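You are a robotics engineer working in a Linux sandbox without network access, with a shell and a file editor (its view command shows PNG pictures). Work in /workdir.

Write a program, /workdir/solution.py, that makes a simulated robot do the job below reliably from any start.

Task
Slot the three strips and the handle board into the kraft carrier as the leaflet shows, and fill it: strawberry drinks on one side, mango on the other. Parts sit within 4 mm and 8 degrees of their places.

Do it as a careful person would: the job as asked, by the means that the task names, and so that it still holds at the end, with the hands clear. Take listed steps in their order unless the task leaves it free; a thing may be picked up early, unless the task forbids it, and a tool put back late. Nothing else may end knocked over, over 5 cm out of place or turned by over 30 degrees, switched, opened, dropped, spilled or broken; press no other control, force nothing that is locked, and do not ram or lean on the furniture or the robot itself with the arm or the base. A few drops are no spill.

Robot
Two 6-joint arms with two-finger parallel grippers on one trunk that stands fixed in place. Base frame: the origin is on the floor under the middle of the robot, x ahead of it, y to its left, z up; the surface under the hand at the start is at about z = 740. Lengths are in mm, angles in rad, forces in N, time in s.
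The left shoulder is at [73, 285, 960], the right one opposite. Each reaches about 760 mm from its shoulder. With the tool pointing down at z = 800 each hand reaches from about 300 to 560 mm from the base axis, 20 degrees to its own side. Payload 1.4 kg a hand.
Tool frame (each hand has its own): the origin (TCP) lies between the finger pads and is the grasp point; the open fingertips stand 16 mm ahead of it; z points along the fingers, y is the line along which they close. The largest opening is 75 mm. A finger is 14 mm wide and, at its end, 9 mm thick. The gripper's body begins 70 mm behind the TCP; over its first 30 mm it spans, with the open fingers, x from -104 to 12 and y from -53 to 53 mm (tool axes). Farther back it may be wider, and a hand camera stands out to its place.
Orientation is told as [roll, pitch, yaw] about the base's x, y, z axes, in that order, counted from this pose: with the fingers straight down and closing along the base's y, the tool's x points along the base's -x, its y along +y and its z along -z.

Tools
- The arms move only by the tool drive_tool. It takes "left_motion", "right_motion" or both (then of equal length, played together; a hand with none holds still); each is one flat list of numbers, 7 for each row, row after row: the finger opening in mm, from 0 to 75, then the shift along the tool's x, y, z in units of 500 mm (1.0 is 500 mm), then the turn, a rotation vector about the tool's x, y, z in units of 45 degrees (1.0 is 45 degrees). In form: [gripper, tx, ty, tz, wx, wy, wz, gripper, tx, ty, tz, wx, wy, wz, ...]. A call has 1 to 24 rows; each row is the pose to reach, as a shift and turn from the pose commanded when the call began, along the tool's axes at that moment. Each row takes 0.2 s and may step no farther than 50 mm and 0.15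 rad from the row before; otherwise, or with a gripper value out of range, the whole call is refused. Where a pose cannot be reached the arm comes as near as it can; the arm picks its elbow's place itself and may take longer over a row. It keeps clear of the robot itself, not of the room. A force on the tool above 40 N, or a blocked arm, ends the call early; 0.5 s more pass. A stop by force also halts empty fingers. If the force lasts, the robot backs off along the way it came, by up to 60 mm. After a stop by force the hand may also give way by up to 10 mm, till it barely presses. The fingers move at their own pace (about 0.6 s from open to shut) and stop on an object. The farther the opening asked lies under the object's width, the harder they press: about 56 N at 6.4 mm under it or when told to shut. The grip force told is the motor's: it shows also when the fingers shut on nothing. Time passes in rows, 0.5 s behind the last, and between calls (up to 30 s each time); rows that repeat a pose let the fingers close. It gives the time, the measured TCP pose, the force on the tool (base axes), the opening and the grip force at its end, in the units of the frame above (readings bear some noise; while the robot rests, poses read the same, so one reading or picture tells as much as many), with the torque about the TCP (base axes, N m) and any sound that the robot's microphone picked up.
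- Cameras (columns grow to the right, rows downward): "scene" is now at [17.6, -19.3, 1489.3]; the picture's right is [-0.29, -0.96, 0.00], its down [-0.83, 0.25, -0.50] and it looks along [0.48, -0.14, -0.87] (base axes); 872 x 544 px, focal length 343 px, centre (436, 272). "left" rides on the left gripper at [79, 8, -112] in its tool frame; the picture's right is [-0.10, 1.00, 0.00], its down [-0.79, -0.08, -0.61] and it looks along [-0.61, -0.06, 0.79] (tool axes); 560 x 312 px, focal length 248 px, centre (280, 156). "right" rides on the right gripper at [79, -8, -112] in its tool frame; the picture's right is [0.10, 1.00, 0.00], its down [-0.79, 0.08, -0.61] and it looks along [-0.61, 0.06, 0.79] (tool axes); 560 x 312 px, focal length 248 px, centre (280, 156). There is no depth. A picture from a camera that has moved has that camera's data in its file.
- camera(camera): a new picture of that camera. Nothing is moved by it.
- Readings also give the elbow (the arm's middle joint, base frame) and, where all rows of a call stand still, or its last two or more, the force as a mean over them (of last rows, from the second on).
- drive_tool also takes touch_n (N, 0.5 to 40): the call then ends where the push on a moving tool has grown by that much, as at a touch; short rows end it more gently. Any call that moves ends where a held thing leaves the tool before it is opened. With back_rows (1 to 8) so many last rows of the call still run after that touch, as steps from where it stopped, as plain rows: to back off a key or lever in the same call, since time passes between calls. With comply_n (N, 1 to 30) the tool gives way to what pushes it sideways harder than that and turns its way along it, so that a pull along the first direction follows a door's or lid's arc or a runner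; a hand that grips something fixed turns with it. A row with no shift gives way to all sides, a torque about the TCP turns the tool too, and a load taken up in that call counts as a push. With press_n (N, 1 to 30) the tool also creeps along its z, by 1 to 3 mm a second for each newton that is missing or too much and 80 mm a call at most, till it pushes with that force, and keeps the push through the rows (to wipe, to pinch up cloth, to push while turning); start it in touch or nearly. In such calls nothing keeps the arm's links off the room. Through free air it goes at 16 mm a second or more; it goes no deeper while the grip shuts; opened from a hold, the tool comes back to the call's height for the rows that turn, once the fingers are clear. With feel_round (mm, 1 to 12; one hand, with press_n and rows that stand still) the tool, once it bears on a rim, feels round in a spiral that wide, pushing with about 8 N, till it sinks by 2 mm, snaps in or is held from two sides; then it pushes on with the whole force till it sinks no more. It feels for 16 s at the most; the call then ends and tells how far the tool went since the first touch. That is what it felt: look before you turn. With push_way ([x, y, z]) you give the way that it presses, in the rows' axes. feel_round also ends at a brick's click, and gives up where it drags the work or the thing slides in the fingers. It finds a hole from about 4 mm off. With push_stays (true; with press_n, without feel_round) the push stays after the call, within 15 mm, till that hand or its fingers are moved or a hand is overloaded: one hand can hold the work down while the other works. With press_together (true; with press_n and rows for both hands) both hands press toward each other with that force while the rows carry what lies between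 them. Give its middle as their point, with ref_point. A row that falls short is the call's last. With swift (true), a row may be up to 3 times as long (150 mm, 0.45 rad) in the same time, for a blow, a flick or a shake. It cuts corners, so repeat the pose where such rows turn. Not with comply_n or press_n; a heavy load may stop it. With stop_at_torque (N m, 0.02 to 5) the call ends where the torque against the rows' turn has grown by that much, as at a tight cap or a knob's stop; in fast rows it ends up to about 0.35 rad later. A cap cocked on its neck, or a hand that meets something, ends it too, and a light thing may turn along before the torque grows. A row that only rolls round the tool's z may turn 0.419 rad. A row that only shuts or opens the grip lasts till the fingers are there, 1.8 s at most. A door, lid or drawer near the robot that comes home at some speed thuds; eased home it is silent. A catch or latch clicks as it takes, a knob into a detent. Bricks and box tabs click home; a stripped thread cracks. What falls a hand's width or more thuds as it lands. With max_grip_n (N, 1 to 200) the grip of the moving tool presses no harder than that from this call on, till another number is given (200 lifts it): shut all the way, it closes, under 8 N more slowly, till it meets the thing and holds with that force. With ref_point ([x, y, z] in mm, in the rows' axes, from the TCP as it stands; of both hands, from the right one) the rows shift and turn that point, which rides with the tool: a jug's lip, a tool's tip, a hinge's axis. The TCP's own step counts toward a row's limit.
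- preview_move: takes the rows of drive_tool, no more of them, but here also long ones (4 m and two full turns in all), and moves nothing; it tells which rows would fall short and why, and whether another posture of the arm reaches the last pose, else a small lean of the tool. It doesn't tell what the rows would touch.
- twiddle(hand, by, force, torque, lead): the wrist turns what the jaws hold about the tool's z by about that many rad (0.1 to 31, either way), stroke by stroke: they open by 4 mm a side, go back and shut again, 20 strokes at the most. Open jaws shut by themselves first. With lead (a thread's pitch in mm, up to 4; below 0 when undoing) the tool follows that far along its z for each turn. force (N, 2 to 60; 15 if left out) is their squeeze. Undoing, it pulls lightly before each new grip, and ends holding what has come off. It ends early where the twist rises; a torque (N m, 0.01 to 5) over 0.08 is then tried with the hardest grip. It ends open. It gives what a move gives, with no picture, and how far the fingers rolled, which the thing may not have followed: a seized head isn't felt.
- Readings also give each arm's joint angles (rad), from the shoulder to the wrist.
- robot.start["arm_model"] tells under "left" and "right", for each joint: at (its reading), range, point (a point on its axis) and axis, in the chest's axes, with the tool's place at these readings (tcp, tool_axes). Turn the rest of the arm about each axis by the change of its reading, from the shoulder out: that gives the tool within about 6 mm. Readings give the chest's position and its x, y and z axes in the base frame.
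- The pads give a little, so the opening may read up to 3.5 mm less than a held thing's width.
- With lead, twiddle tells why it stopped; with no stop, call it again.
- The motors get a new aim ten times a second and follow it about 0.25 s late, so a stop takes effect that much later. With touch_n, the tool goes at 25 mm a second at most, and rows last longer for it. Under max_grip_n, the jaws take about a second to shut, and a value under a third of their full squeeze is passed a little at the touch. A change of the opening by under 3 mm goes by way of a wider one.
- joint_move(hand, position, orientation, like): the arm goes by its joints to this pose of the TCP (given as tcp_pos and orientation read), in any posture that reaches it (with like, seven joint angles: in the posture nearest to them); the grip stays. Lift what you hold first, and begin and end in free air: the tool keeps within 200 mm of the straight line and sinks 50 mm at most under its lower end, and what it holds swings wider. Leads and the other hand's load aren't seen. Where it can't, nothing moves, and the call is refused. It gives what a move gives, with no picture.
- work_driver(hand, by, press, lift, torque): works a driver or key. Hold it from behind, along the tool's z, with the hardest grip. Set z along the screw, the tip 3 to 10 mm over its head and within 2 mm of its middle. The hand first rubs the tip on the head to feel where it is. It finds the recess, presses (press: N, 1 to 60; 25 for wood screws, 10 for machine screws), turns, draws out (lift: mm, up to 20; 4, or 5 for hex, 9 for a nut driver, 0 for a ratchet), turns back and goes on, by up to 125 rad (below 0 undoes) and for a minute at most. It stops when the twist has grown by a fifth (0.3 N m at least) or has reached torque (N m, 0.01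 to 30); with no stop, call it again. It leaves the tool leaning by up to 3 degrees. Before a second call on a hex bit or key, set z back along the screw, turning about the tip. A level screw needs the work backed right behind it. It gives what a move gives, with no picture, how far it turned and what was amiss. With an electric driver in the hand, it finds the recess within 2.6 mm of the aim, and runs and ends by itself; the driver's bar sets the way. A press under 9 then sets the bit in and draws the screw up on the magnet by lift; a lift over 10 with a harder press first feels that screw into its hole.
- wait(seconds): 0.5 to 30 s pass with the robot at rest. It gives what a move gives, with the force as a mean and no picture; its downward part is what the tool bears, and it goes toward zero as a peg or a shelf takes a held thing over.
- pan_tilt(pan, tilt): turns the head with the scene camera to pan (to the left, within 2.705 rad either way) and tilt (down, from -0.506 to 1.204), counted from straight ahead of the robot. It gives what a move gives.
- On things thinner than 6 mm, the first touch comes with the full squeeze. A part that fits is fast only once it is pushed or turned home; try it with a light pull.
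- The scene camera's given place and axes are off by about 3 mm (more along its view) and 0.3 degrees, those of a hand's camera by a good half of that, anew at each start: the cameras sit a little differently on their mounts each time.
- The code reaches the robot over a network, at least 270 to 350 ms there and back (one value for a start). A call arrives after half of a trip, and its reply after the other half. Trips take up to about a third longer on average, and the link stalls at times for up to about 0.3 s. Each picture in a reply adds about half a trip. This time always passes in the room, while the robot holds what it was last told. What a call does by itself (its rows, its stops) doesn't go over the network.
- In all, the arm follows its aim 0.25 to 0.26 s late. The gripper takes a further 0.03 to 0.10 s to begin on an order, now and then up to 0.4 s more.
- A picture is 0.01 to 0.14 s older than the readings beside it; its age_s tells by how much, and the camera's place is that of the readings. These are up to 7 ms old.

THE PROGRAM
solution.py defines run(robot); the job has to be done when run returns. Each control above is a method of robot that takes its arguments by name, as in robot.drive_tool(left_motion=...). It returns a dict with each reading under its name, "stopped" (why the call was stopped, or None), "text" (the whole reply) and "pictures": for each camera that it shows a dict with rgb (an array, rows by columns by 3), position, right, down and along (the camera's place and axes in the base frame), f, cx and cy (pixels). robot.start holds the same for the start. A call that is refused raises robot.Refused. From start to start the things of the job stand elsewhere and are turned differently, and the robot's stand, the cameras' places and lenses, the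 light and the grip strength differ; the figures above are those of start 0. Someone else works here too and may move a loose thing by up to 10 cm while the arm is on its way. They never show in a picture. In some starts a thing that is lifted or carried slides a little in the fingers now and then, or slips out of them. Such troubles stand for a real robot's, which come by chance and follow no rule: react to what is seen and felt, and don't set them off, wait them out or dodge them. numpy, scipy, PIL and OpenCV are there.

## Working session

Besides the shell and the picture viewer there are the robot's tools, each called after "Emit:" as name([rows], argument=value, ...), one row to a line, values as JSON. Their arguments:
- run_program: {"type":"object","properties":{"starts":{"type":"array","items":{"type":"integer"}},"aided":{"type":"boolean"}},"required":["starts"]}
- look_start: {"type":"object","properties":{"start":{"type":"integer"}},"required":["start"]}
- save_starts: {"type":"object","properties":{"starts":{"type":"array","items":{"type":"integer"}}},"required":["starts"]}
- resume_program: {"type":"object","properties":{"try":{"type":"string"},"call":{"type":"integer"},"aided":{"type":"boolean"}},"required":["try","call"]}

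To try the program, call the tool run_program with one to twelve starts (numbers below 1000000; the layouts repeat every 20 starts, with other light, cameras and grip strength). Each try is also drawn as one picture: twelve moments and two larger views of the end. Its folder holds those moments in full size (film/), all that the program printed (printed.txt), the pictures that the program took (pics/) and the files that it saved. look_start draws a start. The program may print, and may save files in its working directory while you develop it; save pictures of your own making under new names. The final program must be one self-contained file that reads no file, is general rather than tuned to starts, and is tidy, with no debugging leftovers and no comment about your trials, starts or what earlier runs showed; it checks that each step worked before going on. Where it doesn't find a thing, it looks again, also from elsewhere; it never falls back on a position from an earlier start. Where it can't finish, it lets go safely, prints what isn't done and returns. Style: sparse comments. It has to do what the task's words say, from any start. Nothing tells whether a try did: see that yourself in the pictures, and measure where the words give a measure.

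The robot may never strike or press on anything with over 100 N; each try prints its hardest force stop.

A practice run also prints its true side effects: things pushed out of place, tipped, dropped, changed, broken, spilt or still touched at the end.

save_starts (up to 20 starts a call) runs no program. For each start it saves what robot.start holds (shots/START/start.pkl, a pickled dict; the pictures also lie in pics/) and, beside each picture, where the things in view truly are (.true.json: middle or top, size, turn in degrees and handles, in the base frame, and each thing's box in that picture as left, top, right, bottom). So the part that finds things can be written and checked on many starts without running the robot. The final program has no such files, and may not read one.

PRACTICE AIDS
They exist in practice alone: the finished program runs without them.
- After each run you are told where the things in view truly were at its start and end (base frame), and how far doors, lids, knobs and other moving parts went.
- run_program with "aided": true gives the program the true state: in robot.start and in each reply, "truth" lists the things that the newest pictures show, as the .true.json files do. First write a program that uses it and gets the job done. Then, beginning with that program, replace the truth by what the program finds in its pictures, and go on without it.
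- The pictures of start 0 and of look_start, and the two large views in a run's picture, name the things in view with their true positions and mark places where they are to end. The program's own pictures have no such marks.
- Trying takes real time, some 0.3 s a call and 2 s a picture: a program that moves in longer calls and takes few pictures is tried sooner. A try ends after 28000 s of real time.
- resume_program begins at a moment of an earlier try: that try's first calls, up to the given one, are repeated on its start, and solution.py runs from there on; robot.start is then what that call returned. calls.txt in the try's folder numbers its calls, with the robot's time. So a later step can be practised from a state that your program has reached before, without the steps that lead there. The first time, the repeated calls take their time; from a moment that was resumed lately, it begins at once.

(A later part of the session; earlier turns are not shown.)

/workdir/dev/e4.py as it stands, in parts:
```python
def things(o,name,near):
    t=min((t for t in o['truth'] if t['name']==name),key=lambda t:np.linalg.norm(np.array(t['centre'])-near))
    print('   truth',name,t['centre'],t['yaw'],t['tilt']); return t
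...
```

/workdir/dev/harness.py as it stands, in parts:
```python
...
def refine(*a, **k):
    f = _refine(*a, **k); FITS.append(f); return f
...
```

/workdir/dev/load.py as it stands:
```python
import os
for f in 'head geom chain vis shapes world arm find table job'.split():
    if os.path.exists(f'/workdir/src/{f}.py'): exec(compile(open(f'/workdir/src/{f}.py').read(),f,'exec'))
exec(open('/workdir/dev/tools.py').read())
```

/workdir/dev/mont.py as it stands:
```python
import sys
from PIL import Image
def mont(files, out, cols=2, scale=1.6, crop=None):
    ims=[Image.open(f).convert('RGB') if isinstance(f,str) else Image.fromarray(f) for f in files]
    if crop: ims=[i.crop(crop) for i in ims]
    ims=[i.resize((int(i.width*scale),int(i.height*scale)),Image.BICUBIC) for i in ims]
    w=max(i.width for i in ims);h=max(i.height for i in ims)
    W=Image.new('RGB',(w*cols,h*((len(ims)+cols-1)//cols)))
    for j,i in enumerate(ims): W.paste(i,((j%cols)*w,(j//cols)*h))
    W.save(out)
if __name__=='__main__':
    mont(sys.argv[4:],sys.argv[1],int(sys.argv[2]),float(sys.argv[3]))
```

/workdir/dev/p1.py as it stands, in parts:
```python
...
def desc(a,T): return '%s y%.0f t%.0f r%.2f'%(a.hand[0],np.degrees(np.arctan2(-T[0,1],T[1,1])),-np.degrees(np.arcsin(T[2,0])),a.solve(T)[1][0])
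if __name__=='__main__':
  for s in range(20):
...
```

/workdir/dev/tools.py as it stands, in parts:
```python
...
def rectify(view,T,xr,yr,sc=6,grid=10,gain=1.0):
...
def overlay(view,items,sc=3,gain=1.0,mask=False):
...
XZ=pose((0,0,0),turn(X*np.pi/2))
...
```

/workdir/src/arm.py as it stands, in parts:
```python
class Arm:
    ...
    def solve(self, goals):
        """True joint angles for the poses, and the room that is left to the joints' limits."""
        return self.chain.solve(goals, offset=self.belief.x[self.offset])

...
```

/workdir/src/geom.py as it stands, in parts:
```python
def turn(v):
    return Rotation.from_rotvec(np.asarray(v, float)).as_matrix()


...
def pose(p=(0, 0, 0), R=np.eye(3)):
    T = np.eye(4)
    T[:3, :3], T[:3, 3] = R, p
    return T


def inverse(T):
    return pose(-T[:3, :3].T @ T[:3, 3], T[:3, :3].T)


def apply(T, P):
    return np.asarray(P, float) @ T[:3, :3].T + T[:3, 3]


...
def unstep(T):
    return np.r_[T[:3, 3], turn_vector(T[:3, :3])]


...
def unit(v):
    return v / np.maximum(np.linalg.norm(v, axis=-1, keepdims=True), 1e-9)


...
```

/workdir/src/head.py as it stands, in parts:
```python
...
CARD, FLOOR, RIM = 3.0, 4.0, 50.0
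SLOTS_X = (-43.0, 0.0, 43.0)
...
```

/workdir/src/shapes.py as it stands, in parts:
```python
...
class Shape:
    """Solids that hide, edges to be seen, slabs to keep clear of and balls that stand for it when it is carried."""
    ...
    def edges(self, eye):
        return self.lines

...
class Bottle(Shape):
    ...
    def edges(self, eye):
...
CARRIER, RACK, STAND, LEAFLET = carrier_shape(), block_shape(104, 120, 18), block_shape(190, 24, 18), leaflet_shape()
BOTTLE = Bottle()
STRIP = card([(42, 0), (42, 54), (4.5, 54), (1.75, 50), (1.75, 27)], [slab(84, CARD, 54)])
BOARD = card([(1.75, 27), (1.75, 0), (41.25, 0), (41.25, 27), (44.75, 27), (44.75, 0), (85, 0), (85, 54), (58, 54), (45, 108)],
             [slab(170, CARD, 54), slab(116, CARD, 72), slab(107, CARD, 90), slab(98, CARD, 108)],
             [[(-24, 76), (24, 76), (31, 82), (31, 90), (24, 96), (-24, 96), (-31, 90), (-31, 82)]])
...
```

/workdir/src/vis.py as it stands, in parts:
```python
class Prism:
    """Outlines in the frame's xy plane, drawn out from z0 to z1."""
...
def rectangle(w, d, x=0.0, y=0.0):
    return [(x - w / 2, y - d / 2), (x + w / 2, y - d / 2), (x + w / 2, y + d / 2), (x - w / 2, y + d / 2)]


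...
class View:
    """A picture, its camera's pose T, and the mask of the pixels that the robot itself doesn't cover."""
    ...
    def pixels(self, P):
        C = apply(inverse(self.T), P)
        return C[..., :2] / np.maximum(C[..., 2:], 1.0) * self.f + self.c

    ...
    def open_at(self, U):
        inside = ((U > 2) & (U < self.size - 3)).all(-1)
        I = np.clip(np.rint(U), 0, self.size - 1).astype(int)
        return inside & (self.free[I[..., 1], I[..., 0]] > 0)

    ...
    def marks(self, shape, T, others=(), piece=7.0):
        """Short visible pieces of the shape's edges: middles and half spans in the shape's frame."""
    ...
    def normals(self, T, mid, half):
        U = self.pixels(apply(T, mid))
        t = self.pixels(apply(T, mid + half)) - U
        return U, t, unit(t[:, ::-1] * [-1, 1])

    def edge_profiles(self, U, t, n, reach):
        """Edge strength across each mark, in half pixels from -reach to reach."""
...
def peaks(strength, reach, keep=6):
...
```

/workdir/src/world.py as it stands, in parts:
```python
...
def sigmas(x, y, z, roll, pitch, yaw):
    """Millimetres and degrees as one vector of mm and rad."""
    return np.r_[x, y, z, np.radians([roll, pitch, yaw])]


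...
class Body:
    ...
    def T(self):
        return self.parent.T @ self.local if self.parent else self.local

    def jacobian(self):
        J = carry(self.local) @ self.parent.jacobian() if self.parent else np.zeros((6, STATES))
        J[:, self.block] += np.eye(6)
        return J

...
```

```bash
cd /workdir; d=$(ls -d runs/* | tail -1); echo $d; head -150 $d/trace.txt | cut -c1-150
```

```text
runs/010_start1
 travel left [235. 360. 985.] yaw 17 tilt 6 miss 1.5
 travel right [ 235. -360.  985.] yaw -17 tilt 6 miss 3.3
 look 0 scene call 3
     carrier ok 0.73/114 0.73/114 [-1.03 2.28 -8.60 | -0.2 -0.0 -0.0]
     rack ok 0.55/110 0.55/110 [0.17 -0.02 -0.30 | 0.0 0.0 -0.0]
     stand ok 0.45/88 0.45/88 [0.33 -0.05 0.20 | -0.1 0.1 -0.4]
     s0 ok 0.75/72 0.76/72 [-0.35 0.07 0.16 | 0.0 -0.1 0.0]
     s1 ok 0.75/71 0.75/71 [-1.07 0.05 0.39 | -0.1 -0.1 0.0]
     s2 ok 0.75/70 0.76/70 [-1.86 0.27 0.29 | 0.0 -0.1 -0.0]
     s3 ok 0.74/70 0.74/70 [-1.84 0.09 0.67 | -0.1 -0.0 0.0]
     m0 ok 0.78/70 0.78/70 [-2.57 0.81 0.28 | -0.0 -0.0 0.0]
     m1 ok 0.78/71 0.78/71 [-2.40 0.98 0.29 | -0.0 -0.0 0.0]
     m2 ok 0.73/70 0.73/70 [-2.31 0.88 0.39 | -0.0 -0.0 0.0]
     m3 ok 0.77/70 0.77/70 [-3.17 1.21 0.27 | 0.0 -0.1 -0.0]
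 travel right [ 324.  -104.5  897.7] yaw 49 tilt 33 miss 1.6
 look 1 right call 5
     fingers ok 0.95/72 0.95/72 [2.14 0.56 -4.48 | -0.1 -0.0 0.0]
     carrier ok 0.77/176 0.77/176 [-13.74 -3.26 11.51 | -0.2 3.6 -2.6]
     s0 ok 0.60/79 [0.10 -1.00 1.06 | -0.2 -0.1 -0.1]
     s2 ok 0.59/79 [-0.68 0.30 0.40 | -0.1 -0.0 -0.0]
 travel right [ 235. -360.  985.] yaw -17 tilt 6 miss 2.7
 travel left [221.  176.7 875.2] yaw -121 tilt 32 miss 1.0
 look 2 left call 9
     fingers ok 0.93/67 0.93/67 [-3.18 0.61 0.33 | 0.0 -0.1 0.0]
     carrier ok 0.58/158 0.72/154 [13.02 -11.55 -0.64 | 0.7 -0.1 -3.4]
CHECKPOINT 9 time None cpu 11
==== MOVE strip0
 travel left [274.2 179.1 850. ] yaw -90 tilt 10 miss 1.0
 look 3 left call 11
     carrier ok 0.85/55 0.85/54 [-3.01 6.65 -0.80 | 0.5 0.7 0.5]
     rack ok 0.84/29 [-2.90 -0.65 -0.61 | -0.0 -0.0 0.4]
     stand FAIL 0.25/55 
     strip0 FAIL 0.51/45 
     strip1 FAIL 0.48/50 
     strip2 ok 0.66/56 [2.51 0.73 0.31 | -1.3 0.1 -0.0]
     board FAIL 0.45/91 
  slide left [274.3 178.9 814.8] err [0.1 0.6 0.7] 0.1° F [-0.7, -0.2, 0.0] w 21.6
 look 4 left call 13
     carrier ok 0.86/22 [1.41 -1.01 0.45 | 0.1 -0.0 -0.2]
     rack ok 0.85/26 [-0.72 -0.38 -0.55 | -0.1 -0.0 0.2]
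     stand FAIL 0.26/63 
     strip0 FAIL 0.42/57 
     strip1 ok 0.60/60 [3.08 0.29 0.27 | -0.2 0.2 -0.2]
     strip2 ok 0.64/78 [-0.09 -0.10 0.82 | 0.6 0.2 -0.1]
     board FAIL 0.49/86 
  slide left [274.2 178.8 794.8] err [ 1.4 -0.8  1.5] 0.3° F [0.3, -0.7, 0.8] w 21.6
  slide left [274.2 178.8 794.8] err [ 0.9 -0.6  0.5] 0.3° F [2.4, 0.9, 0.7] w 21.6
  slide left [274.2 178.8 794.8] err [-1.3  0.   0.3] 0.3° F [-0.2, 0.3, 0.6] w 21.6
  jaws left 0 -> 1.1
  slide left [273.2 179.8 869.9] err [ 0.9 -0.4  1.4] 0.4° F [0.5, 0.4, -2.0] w 1.1
 look 5 left call 19
     strip0 ok 0.59/45 0.70/43 [4.71 -0.16 0.23 | 0.0 -0.0 -0.0]
 travel left [298.8  64.6 872.9] yaw -1 tilt 10 miss 2.0
 look 6 left call 21
     carrier ok 0.79/248 0.79/248 [-3.12 5.52 1.15 | 0.3 0.3 0.4]
     strip0 ok 0.58/43 [0.17 -0.02 -0.17 | 0.0 -0.0 0.0]
  slide left [299.2  62.6 850.6] err [ 0.4 -0.8 -0.3] 0.3° F [-0.5, -0.6, 0.2] w 1.1
 travel right [ 285.1 -127.7  880.6] yaw 4 tilt 14 miss 1.0
 look 7 right call 24
     carrier ok 0.78/167 0.78/169 [-2.32 -0.83 1.84 | -0.1 0.8 0.1]
     strip0 ok 0.75/61 [-1.90 0.08 1.07 | -0.1 0.4 -0.2]
  slide left [299.2  62.2 843.6] err [ 1.2 -0.8  1.1] 0.2° F [-0.3, 0.3, 0.1] w 1.1
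  slide left [299.2  62.2 843.6] err [-0.1 -2.4  0.6] 0.2° F [0.6, -0.9, -0.1] w 1.1
  slide left [299.2  62.2 843.6] err [ 0.4 -0.2 -0.3] 0.3° F [1.9, 0.0, 0.7] w 1.1
 look 8 left call 28
     carrier ok 0.74/280 [-0.63 -0.02 0.22 | 0.0 0.1 0.1]
     strip0 ok 0.59/42 [0.10 -0.03 -0.03 | 0.0 -0.1 0.0]
   off [0.76 -0.79 49.51 | -0.2 -0.1 0.2]
  slide left [299.5  62.  843.4] err [-0.1  1.  -0.5] 0.3° F [1.5, -0.3, -0.1] w 1.1
  slide left [299.5  62.  843.4] err [ 0.2 -0.2  1.6] 0.2° F [-0.5, 0.3, 0.5] w 1.1
  slide left [299.5  62.  843.4] err [ 1.5 -0.4  1.1] 0.2° F [0.3, -1.0, 0.1] w 1.1
 look 9 left call 32
     carrier ok 0.74/277 [0.37 -0.29 -0.02 | -0.0 -0.0 -0.0]
     strip0 ok 0.61/42 [0.03 -0.03 -0.04 | 0.0 -0.0 -0.0]
   off [2.01 -0.03 50.69 | -0.1 -0.1 0.2]
  slide left [299.5  62.1 843.5] err [-1.2  1.3 -2.2] 0.3° F [-0.1, -0.4, 0.1] w 1.1
  slide left [299.5  62.1 843.5] err [ 0.7 -0.1  2.2] 0.2° F [-0.2, 0.9, -0.1] w 1.1
  slide left [299.5  62.1 843.5] err [ 1.7 -2.2  1.3] 0.4° F [0.7, -0.2, 0.0] w 1.1
 look 10 left call 36
     carrier ok 0.75/276 [1.05 -0.82 0.08 | -0.0 -0.1 -0.2]
     strip0 ok 0.57/43 [0.04 -0.01 -0.06 | 0.0 -0.0 0.0]
   off [3.07 -1.39 50.92 | -0.3 -0.4 0.1]
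  slide left [299.4  62.3 843.6] err [-1.9  0.6 -0.8] 0.4° F [0.5, -1.8, 0.2] w 1.1
  slide left [299.4  62.3 843.6] err [ 0.5 -0.2 -0.7] 0.3° F [-0.2, -0.2, -0.1] w 1.1
  slide left [299.4  62.3 843.6] err [-0.1  1.  -0.7] 0.1° F [0.1, -0.3, -0.2] w 1.1
 look 11 left call 40
     carrier ok 0.74/283 [-0.54 0.81 0.17 | 0.1 0.0 0.1]
     strip0 ok 0.60/43 [0.05 -0.01 -0.05 | -0.0 -0.0 -0.0]
   off [-0.52 0.45 48.85 | -0.1 0.1 -0.0]
  slide left [299.5  62.2 833.6] err [-0.8  0.5 -2.1] 0.3° F [1.4, 0.0, 1.2] w 1.1
   off [-0.99 0.81 37.90 | 0.2 0.1 0.0]
  slide left [299.5  62.2 825.6] err [-1.2  1.8 -2.8] 0.7° F [-0.3, -0.3, 0.8] w 1.1
   off [-1.65 2.30 29.28 | 0.5 0.5 0.0]
  slide left [299.5  62.2 805.6] err [-0.6  0.6 -1.5] 0.8° F [0.0, 0.2, 0.3] w 1.1
   off [-1.18 1.08 10.60 | 0.5 0.6 -0.2]
  slide left [299.5  62.2 791.6] err [-1.3  0.8  3.2] 0.5° F [0.5, -0.2, 6.5] w 1.1
   off [-1.64 1.00 1.25 | 0.2 0.4 -0.1]
  slide left [298.2  63.  794.8] err [0.1 0.2 0. ] 0.1° F [-1.0, 1.4, 4.0] w 1.1
  jaws left 14 -> 13.8
  slide left [298.3  63.3 854.8] err [-0.7  1.  -3.6] 0.7° F [-0.3, 0.4, -0.5] w 13.8
 look 12 left call 48
     carrier ok 0.74/272 0.74/271 [-0.52 -1.16 0.33 | 0.0 -0.0 -0.0]
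     strip0 ok 0.59/52 [-0.08 0.48 0.34 | -0.7 -0.2 -0.0]
CHECKPOINT 48 time None cpu 14
==== MOVE strip1
 travel left [319.3 173.5 849.8] yaw -90 tilt 10 miss 1.6
 look 13 left call 50
     carrier ok 0.91/35 [-0.61 -0.68 -0.51 | -0.1 0.1 -0.0]
     rack ok 0.84/46 [1.35 0.06 -1.87 | -0.0 -0.2 -0.1]
     stand FAIL 0.24/53 
     strip1 ok 0.61/50 [-0.05 -0.31 0.20 | 0.3 -0.0 0.2]
     strip2 ok 0.59/51 [-0.07 0.00 0.06 | 0.1 -0.0 0.0]
     board FAIL 0.27/132 
  slide left [319.3 173.4 814.8] err [ 0.5 -0.   0.1] 0.3° F [-0.2, 0.4, 1.0] w 22.0
 look 14 left call 52
     carrier ok 0.90/23 [0.45 -0.18 0.55 | 0.1 -0.1 -0.1]
     rack ok 0.86/33 [0.30 0.08 -0.67 | 0.0 -0.1 0.0]
     stand FAIL 0.19/59 
     strip1 FAIL 0.46/57 
     strip2 ok 0.61/60 [0.12 -0.03 0.01 | 0.1 0.0 -0.1]
     board FAIL 0.36/145 
  slide left [319.1 173.5 794.8] err [-0.1  0.3  0.6] 0.2° F [0.1, 1.0, 0.1] w 22.0
  jaws left 0 -> 1.2
  slide left [318.2 173.9 869.3] err [ 1.  -0.5  0.2] 0.5° F [-0.6, 0.5, -0.5] w 1.2
 look 15 left call 56
     strip1 ok 0.76/50 [0.27 -0.24 0.14 | 0.3 0.1 0.3]
 travel right [ 235. -360.  985.] yaw -17 tilt 6 miss 1.4
 travel left [301.6  20.2 872.6] yaw -1 tilt 10 miss 2.2
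 look 16 left call 59
     carrier ok 0.77/217 0.77/216 [-1.17 3.51 1.54 | 0.3 0.0 0.3]
     strip1 ok 0.63/50 [-0.06 -0.03 -0.15 | 0.1 0.1 0.1]
  slide left [302.3  19.6 850.6] err [ 0.3 -2.5  2.1] 0.3° F [-0.4, -0.2, -0.1] w 1.2
 travel right [ 237.5 -139.1  915.8] yaw -22 tilt -1 miss 0.6
 look 17 right call 62
     carrier ok 0.80/186 [-4.65 -1.88 1.31 | -0.4 0.8 -0.1]
     strip1 ok 0.72/63 [-1.63 1.53 0.59 | 0.1 0.3 -0.1]
  slide left [301.7  19.6 843.8] err [-1.4  0.6  0.1] 0.4° F [0.4, -0.3, -0.2] w 1.2
  slide left [301.7  19.6 843.8] err [-0.5  0.3 -0.7] 0.1° F [0.1, -0.5, 0.4] w 1.2
  slide left [301.7  19.6 843.8] err [-0.1  0.4 -0.6] 0.2° F [0.4, -1.0, -0.9] w 1.2
 look 18 left call 66
     carrier ok 0.75/248 [-1.01 -0.67 0.27 | -0.1 0.1 0.1]
     strip1 ok 0.66/49 [0.03 -0.03 -0.08 | -0.0 0.0 0.0]
   off [0.42 -0.27 49.17 | -0.2 -0.0 0.1]
  slide left [302.1  19.4 833.6] err [-0.6  0.   0.1] 0.2° F [0.4, 0.5, 0.3] w 1.2
   off [-0.51 0.02 40.07 | -0.1 -0.1 0.0]
  slide left [302.1  19.4 825.6] err [-0.1  0.9  0.3] 0.2° F [0.1, -0.3, 1.1] w 1.2
   off [0.00 0.91 32.31 | -0.1 -0.2 -0.1]
  slide left [302.1  19.4 805.6] err [-0.6  1.1 -0.1] 0.4° F [-1.1, -0.2, 0.9] w 1.2
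   off [-0.42 0.91 11.86 | -0.3 -0.2 0.1]
  slide left [302.1  19.4 791.6] err [-1.5  0.9  0.9] 0.1° F [-0.5, 1.0, 2.6] w 1.2
```

```bash
cd /workdir; d=runs/010_start1; sed -n '/MOVE board/,$p' $d/trace.txt | grep -v "slide" | cut -c1-150 | tail -42; cat >> dev/tools.py <<'E'
def shape_of(n):
    return CARRIER if n=='carrier' else RACK if n=='rack' else STAND if n=='stand' else BOARD if n=='board' else STRIP if n.startswith('strip') else LEAFLET if n.startswith('leaf') else BOTTLE
def pics(run):
    run=glob.glob('/workdir/runs/%03d_start*'%run)[0] if isinstance(run,int) else run
    return pickle.load(open(run+'/pics.pkl','rb'))
def view_of(e):
    p=dict(e['pic'],rgb=cv2.imdecode(e['pic']['rgb'],1)); v=View(p); v.T=e['T']; v.free=np.unpackbits(e['free'])[:v.free.size].reshape(v.free.shape); v.things=dict(e['things']); v.arms=e['arms']; v.hand=e['hand']
    v.items=lambda but=():[(shape_of(n),T) for n,T in v.things.items() if n not in but]
    return v
E
cat > dev/ov.py <<'E'
exec(open('/workdir/dev/load.py').read())
P=pics(sys.argv[1] if '/' in sys.argv[1] else int(sys.argv[1])); sc=float(sys.argv[2]); ims=[]
for a in sys.argv[3:]:
    v=view_of(P[int(a.rstrip('r'))]); im=overlay(v,[] if a.endswith('r') else v.items(),sc*560/v.size[0] if v.hand=='scene' else sc,1.4,not a.endswith('r')); cv2.putText(im,a,(5,25),0,.8,(255,255,0),2); ims.append(im)
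mont(ims,'/workdir/tmp/a.png',2 if len(ims)>1 and sc<2.2 else 1,1)
E
n=$(grep -c " look" $d/trace.txt); echo $n; python dev/ov.py 10 1.7 7 8 $((n-8)) $((n-6)) $((n-5)) $((n-1))
```

```text
     strip1 ok 0.67/39 [-0.01 -0.01 0.05 | -0.0 -0.0 -0.0]
     strip2 ok 0.66/35 [0.04 -0.02 0.05 | 0.0 0.1 0.0]
     board FAIL 0.39/92 
  jaws left 0 -> 1.1
 look 29 left call 109
     board ok 0.68/71 0.68/71 [-0.42 -0.08 -0.47 | 0.0 -0.4 -0.0]
 travel left [289.9  22.4 936.8] yaw -90 tilt 9 miss 2.2
 look 30 left call 111
     carrier ok 0.81/106 [2.00 2.44 1.99 | 0.4 -0.3 -0.0]
     board ok 0.70/71 [0.06 -0.05 -0.17 | -0.0 -0.0 0.0]
 travel right [443.4 -77.3 905.6] yaw 84 tilt 31 miss 4.2
 look 31 right call 115
     carrier ok 0.77/72 [1.99 3.53 -3.35 | 0.5 -0.0 0.0]
     board ok 0.47/157 [2.60 -0.38 0.29 | -0.1 0.8 -0.5]
 look 32 left call 119
     carrier ok 0.82/116 [1.26 -0.30 0.26 | -0.0 -0.2 -0.2]
     board ok 0.71/71 [-0.02 -0.02 -0.08 | -0.0 -0.0 0.0]
   off [1.21 0.46 59.43 | 0.1 -0.4 0.4]
 look 33 left call 123
     carrier ok 0.79/117 [-0.34 0.45 -0.14 | 0.0 0.1 -0.0]
     board ok 0.70/71 [0.03 -0.01 -0.05 | -0.0 -0.0 0.0]
   off [-0.04 -0.65 58.08 | -0.1 -0.1 0.1]
 look 34 left call 127
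     carrier ok 0.80/119 [-0.09 -0.22 -0.02 | -0.0 0.0 -0.0]
     board ok 0.70/71 [0.04 -0.01 -0.05 | -0.0 -0.0 0.0]
   off [-0.15 1.01 56.93 | -0.0 -0.2 0.1]
 look 35 left call 131
     carrier ok 0.79/118 [0.06 0.62 0.14 | 0.1 -0.0 -0.0]
     board ok 0.71/71 [0.03 -0.01 -0.04 | -0.0 -0.0 0.0]
   off [-0.33 -0.82 57.56 | -0.1 -0.0 -0.1]
   off [0.77 1.37 41.42 | 0.2 -0.1 0.1]
   off [0.79 -0.34 30.61 | -0.0 -0.3 -0.1]
   off [-0.01 0.29 20.67 | -0.2 -0.0 0.1]
   off [0.08 -0.14 9.12 | 0.0 -0.1 -0.2]
   off [0.57 -0.42 -0.41 | -0.1 -0.1 -0.0]
  jaws left 14 -> 14.0
 look 36 left call 140
     carrier ok 0.84/112 [-0.55 0.94 0.83 | 0.1 -0.1 -0.1]
     board ok 0.51/85 [-0.10 -0.36 -0.09 | 0.0 -0.1 -0.1]
CHECKPOINT 140 time None cpu 24
left offset [ -8.8  -1.    2.2  -0.7 -19.8  39.4] lash 2.2 band [ 4.3 12.1  7.5  4.2  4.3  3.8]
right offset [-25.8   2.    1.2  28.2   6.7 -74.9] lash -0.3 band [4.6 8.6 8.2 6.  4.9 5.3]
37
```

View /workdir/tmp/a.png

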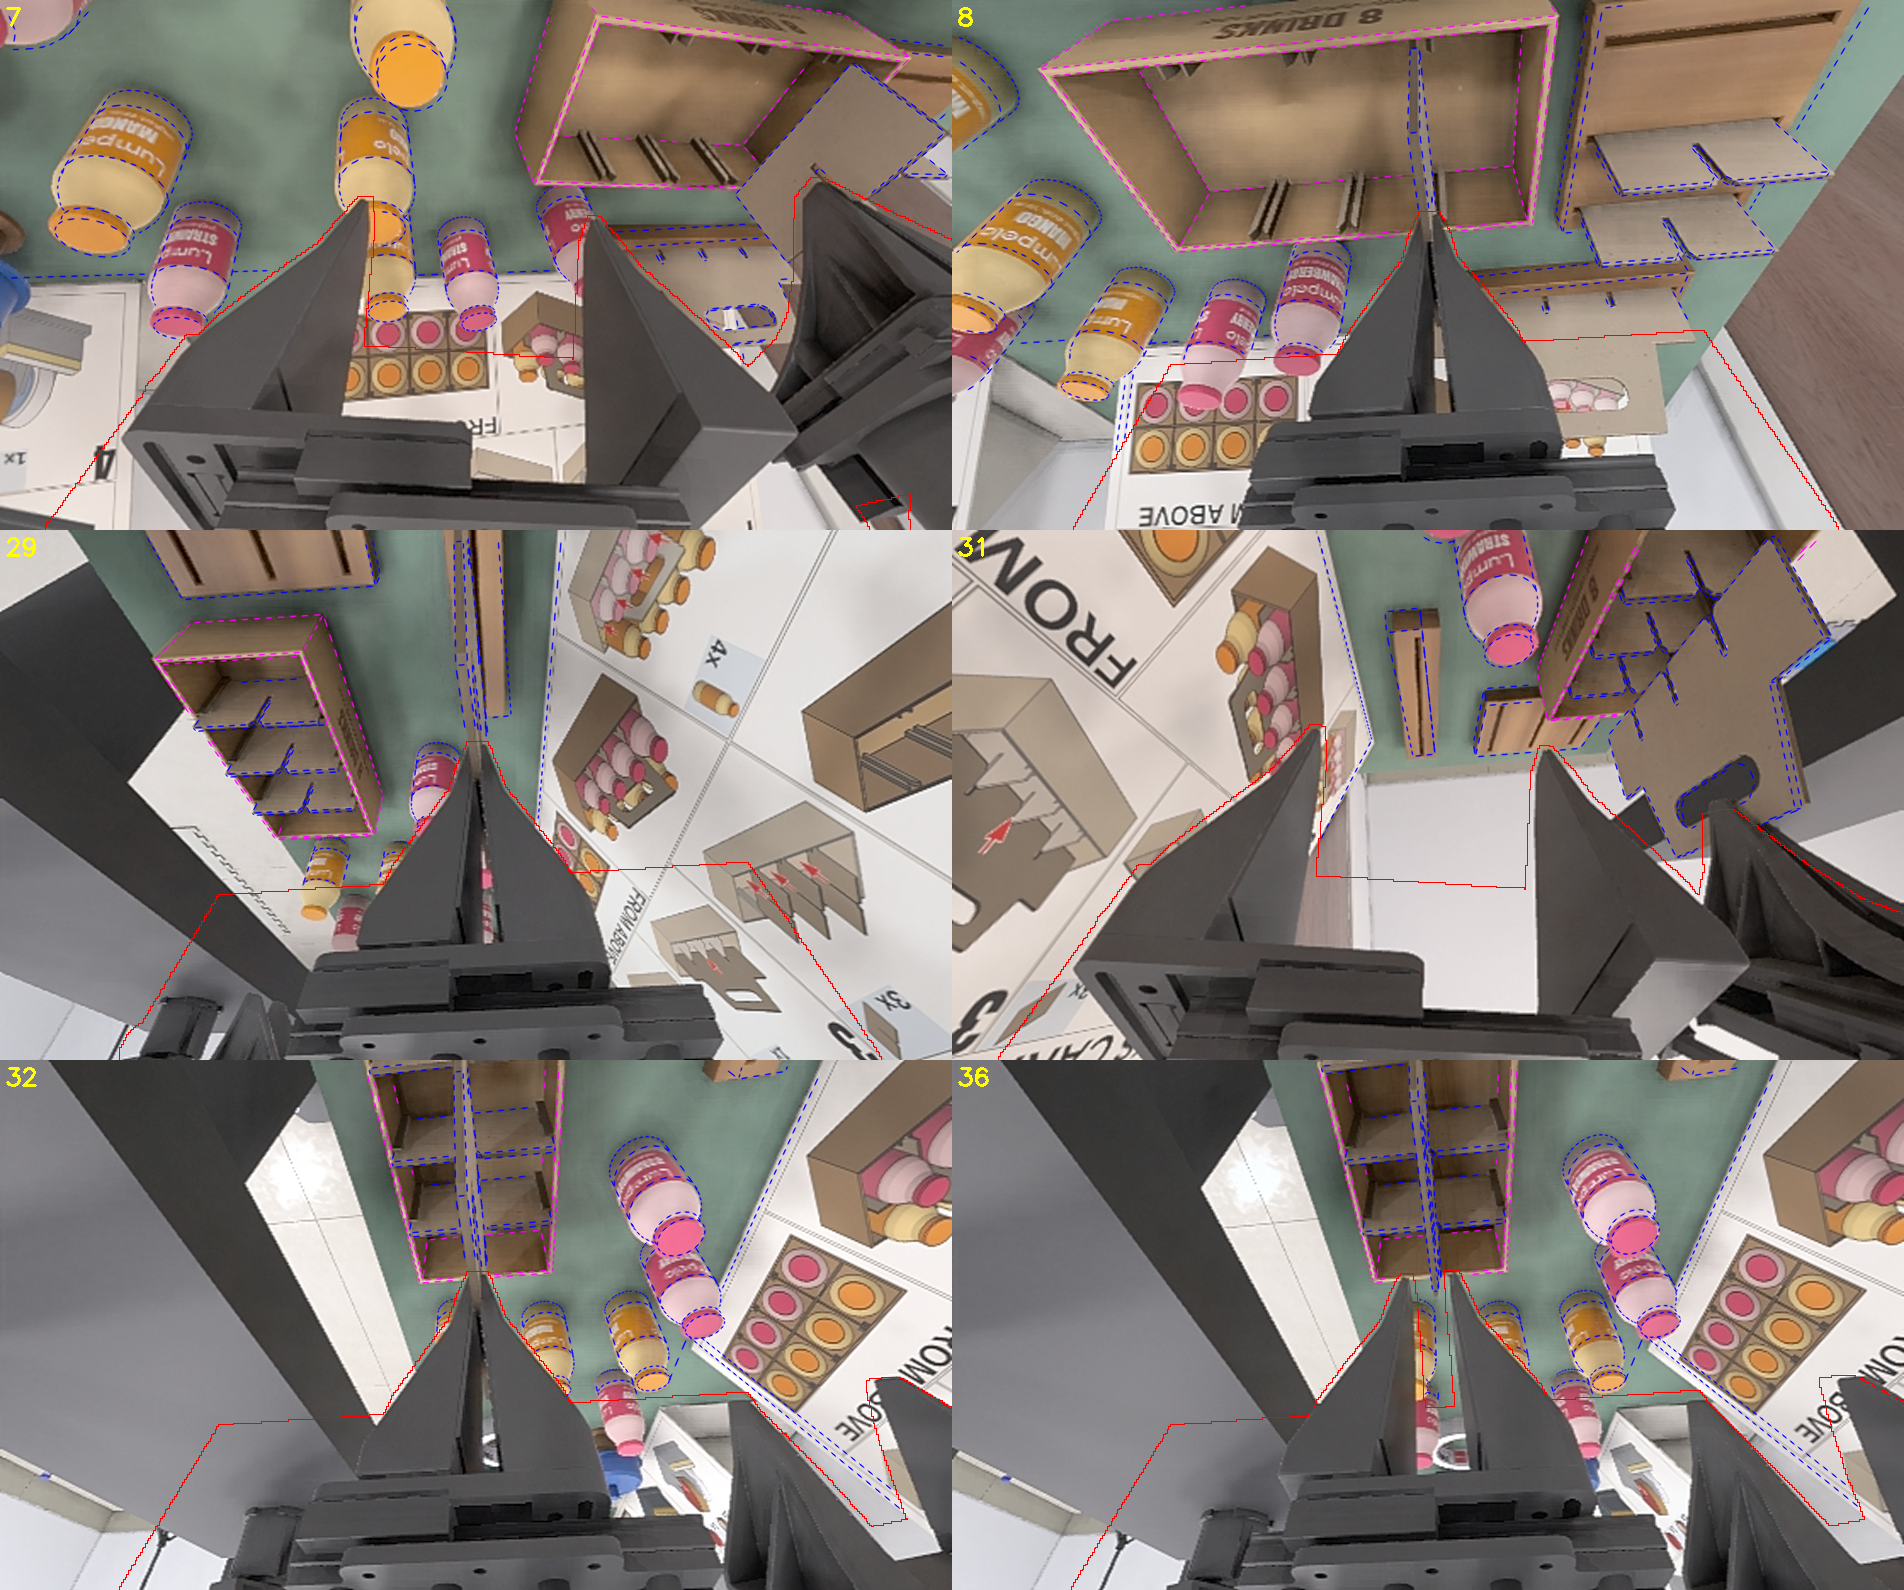

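```bash
cd /workdir; cat > dev/r1.py <<'E'
exec(open('/workdir/dev/load.py').read())
P=pics(10); ims=[]
v=view_of(P[31]); ims.append(rectify(v,v.things['board']@pose((0,-1.5,0))@XZ,(-100,100),(-10,118),4.7,gain=1.8))
v=view_of(P[1]); ims.append(rectify(v,v.things['board']@pose((0,-1.5,0))@XZ,(-100,100),(-10,118),4.7,gain=1.4))
v=view_of(P[4]); ims.append(rectify(v,v.things['board']@pose((0,-1.5,0))@XZ,(-100,100),(-10,118),4.7,gain=1.4))
v=view_of(P[7]); T=v.things['m3']; d=unit((v.T[:3,3]-T[:3,3])*[1,1,0]); 
v=view_of(P[7]); ims.append(rectify(v,v.things['strip0']@pose((0,1.5,0))@XZ,(-50,50),(-5,59),9.4,gain=1.8))
mont(ims,'tmp/a.png',2,1)
E
python dev/r1.py
```

```text
(no output)
```

View /workdir/tmp/a.png

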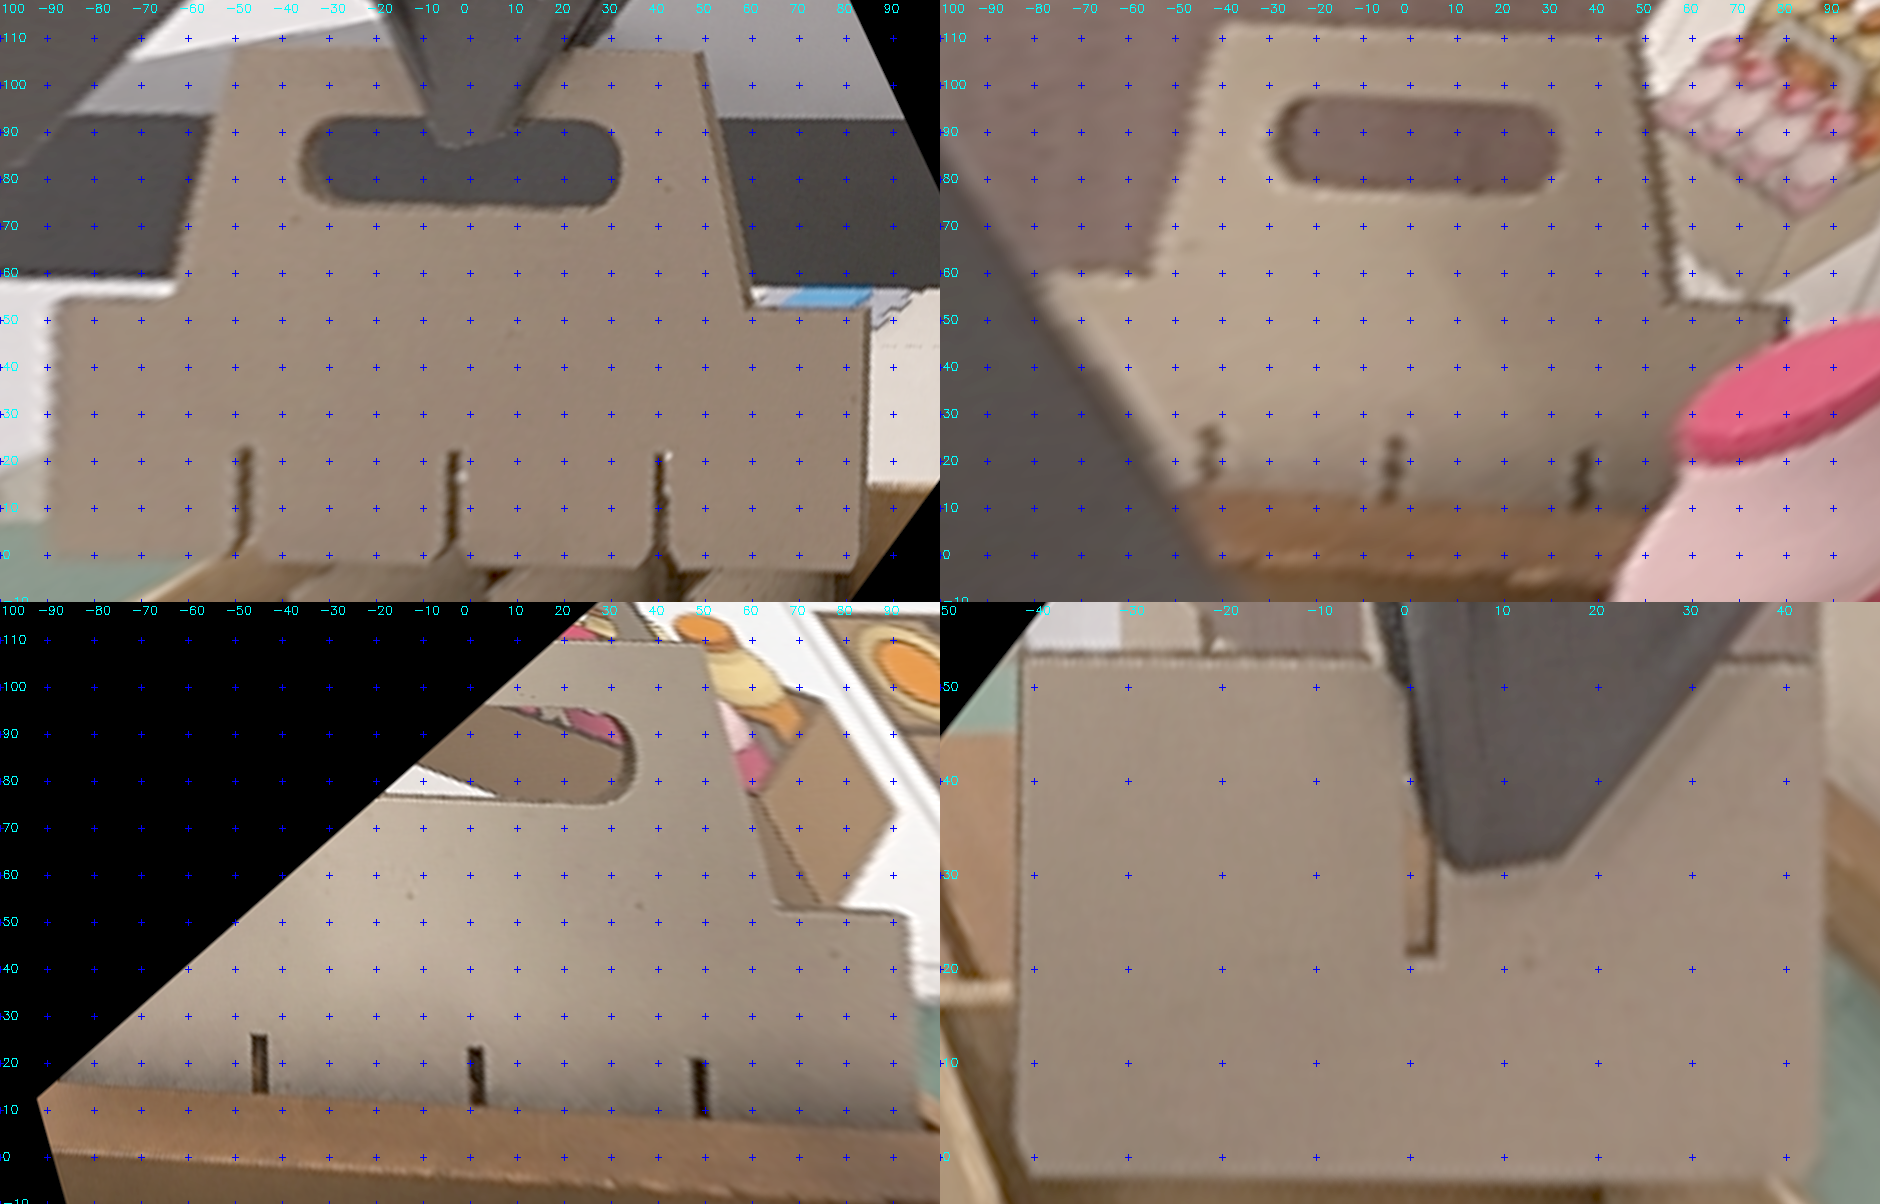

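```bash
cd /workdir; cat > dev/b1.py <<'E'
exec(open('/workdir/dev/load.py').read())
def bundle(make,p,items,root,sig=2.,its=6,label=''):
    names=list(p); x=np.array([p[k] for k in names],float); x0=x.copy(); poses=[T for v,T,o in items]
    for it in range(its):
        sh=make(**dict(zip(names,x))); H=np.eye(len(x))/sig**2; g=(x0-x)/sig**2; shares=[]
        dE=np.array([(make(**dict(zip(names,x+.01*e))).lines-sh.lines)/.01 for e in np.eye(len(x))])
        for i,(v,T0,ot) in enumerate(items):
            f=refine(v,sh,poses[i],T0,root,ot,(7,5,3,2) if it==0 else (3,2)); poses[i]=T=f.T; shares.append(f.share)
            if f.count<15 or f.share<.35: continue
            mid,half=v.marks(sh,T,ot); U,t,n=v.normals(T,mid,half); reach=6 if it<2 else 3
            S,W=peaks(v.edge_profiles(U,t,n,reach),reach,4); sg=[3,2,1.2,.8,.6][min(it,4)]
            like=W*np.exp(-.5*(S/sg)**2); like/=like.sum(1,keepdims=True)+.15; w=like.sum(1); r=(like*S).sum(1)
            E=sh.lines; e=E[:,1]-E[:,0]; fr=np.clip(((mid[:,None]-E[:,0])*e).sum(-1)/np.maximum((e*e).sum(-1),1e-9),0,1)
            k=np.linalg.norm(E[:,0]+fr[...,None]*e-mid[:,None],axis=-1).argmin(1); fr=fr[np.arange(len(k)),k][:,None]
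            J=v.jacobian(T,mid,n); B=((dE[:,k,0]*(1-fr)+dE[:,k,1]*fr)*J[:,:3]).sum(-1).T; A=J@root
            Haa=A.T@(A*w[:,None])+np.eye(6); Hab=A.T@(B*w[:,None]); ga=A.T@r-np.linalg.solve(root,unstep(inverse(T0)@T))
            H+=B.T@(B*w[:,None])-Hab.T@np.linalg.solve(Haa,Hab); g+=B.T@r-Hab.T@np.linalg.solve(Haa,ga)
        x+=np.linalg.solve(H,g)*(1.3 if it>1 else 1)
    print(label,len(items),'share %.2f'%np.mean(shares),' '.join('%s=%.2f(%.2f)'%a for a in zip(names,x,np.sqrt(np.diag(np.linalg.inv(H))))))
    return make(**dict(zip(names,x))),poses
def mk_carrier(wx,wy,fl,L,W,H,z0):
    outer, inner = rectangle(L,W), rectangle(L-2*wx,W-2*wy); walls = Prism([outer, inner], 0, H)
    ribs = Prism([rectangle(3, 5.5, x + a, y) for x in SLOTS_X for a in (-3.25, 3.25) for y in (-40.25, 40.25)], FLOOR, 44)
    return Shape([Prism([outer, inner], z0, H), ribs], [walls.edges([H], False), Prism([outer], z0, H).edges([z0]), Prism([inner], fl, H).edges([fl])])
def mk_card(half,t,holes=()):
    outline = half + [(-x, z) for x, z in half[::-1]]
    solid = Prism([outline, *holes], -t / 2, t / 2, pose(R=turn(X * np.pi / 2))); return Shape([solid], [solid.edges()])
def mk_strip(t,n,nz,c,cz,L): return mk_card([(L-1.5,0),(L,2),(L,54),(c,54),(n,cz),(n,nz)],t)
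def mk_board(t,n,nz,c,cz,sx,sh,h0,h1,hx,hz0,hz1,L):
    r=(hz1-hz0)/2; arc=[(hx-r+r*np.cos(a),hz0+r+r*np.sin(a)) for a in np.linspace(-np.pi/2,np.pi/2,5)]
    return mk_card([(n,nz),(n,cz),(c,0),(sx-c,0),(sx-n,cz),(sx-n,nz),(sx+n,nz),(sx+n,cz),(sx+c,0),(L-1.5,0),(L,2),(L,sh),(h0,sh),(h1,108)],t,[arc+[(-x,z) for x,z in arc[::-1]]])
def items(V,pred,dist=420): return [(v,T,v.items([n])) for v in V if v.hand!='scene' for n,T in v.things.items() if pred(n) and v.open_at(v.pixels(apply(T,shape_of(n).middle))) and np.linalg.norm(T[:3,3]-v.T[:3,3])<dist]
if __name__=='__main__':
    V=[view_of(e) for r in sys.argv[2:] for e in pics(int(r))]; R=np.diag(sigmas(2,2,2,1,1,1)); w=sys.argv[1]
    if 'c' in w: bundle(lambda **k:mk_carrier(L=178,**k),dict(wx=2.5,wy=2.5,fl=4,W=91,H=50,z0=0),items(V,lambda n:n=='carrier'),R,label='carrier')
    if 's' in w: bundle(lambda **k:mk_strip(**k),dict(t=3,n=1.75,nz=23,c=4.5,cz=50,L=42),items(V,lambda n:n.startswith('strip'),260),R,label='strip')
    if 'b' in w: bundle(lambda **k:mk_board(L=85,**k),dict(t=3,n=1.75,nz=24,c=4.5,cz=4,sx=43,sh=54,h0=60,h1=49,hx=33,hz0=75,hz1=94),items(V,lambda n:n=='board'),np.diag(sigmas(4,4,2,2,1,2)),label='board')
    if 'r' in w:
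        bundle(block_shape,dict(a=100,b=120,c=16),items(V,lambda n:n=='rack'),np.diag(sigmas(3,3,.7,.3,.3,1)),4,label='rack')
        bundle(block_shape,dict(a=186,b=28,c=16),items(V,lambda n:n=='stand'),np.diag(sigmas(3,4,.7,.3,.3,2)),4,label='stand')
E
python dev/b1.py csbr 10
```

```text
carrier 28 share 0.75 wx=0.04(0.04) wy=2.76(0.03) fl=0.50(0.39) W=92.17(0.09) H=48.00(0.38) z0=-1.40(0.40)
strip 43 share 0.74 t=2.45(0.03) n=1.65(0.07) nz=22.69(0.39) c=4.75(0.11) cz=49.92(0.20) L=42.37(0.14)
board 24 share 0.73 t=2.44(0.05) n=0.22(0.12) nz=24.05(2.00) c=4.91(1.16) cz=4.27(1.34) sx=43.11(0.17) sh=53.57(0.21) h0=60.03(0.14) h1=47.96(0.19) hx=34.73(0.16) hz0=74.09(0.13) hz1=94.22(0.11)
rack 21 share 0.86 a=104.17(0.31) b=121.25(0.32) c=14.91(0.36)
stand 25 share 0.79 a=187.12(0.63) b=32.68(0.25) c=17.11(0.12)
```

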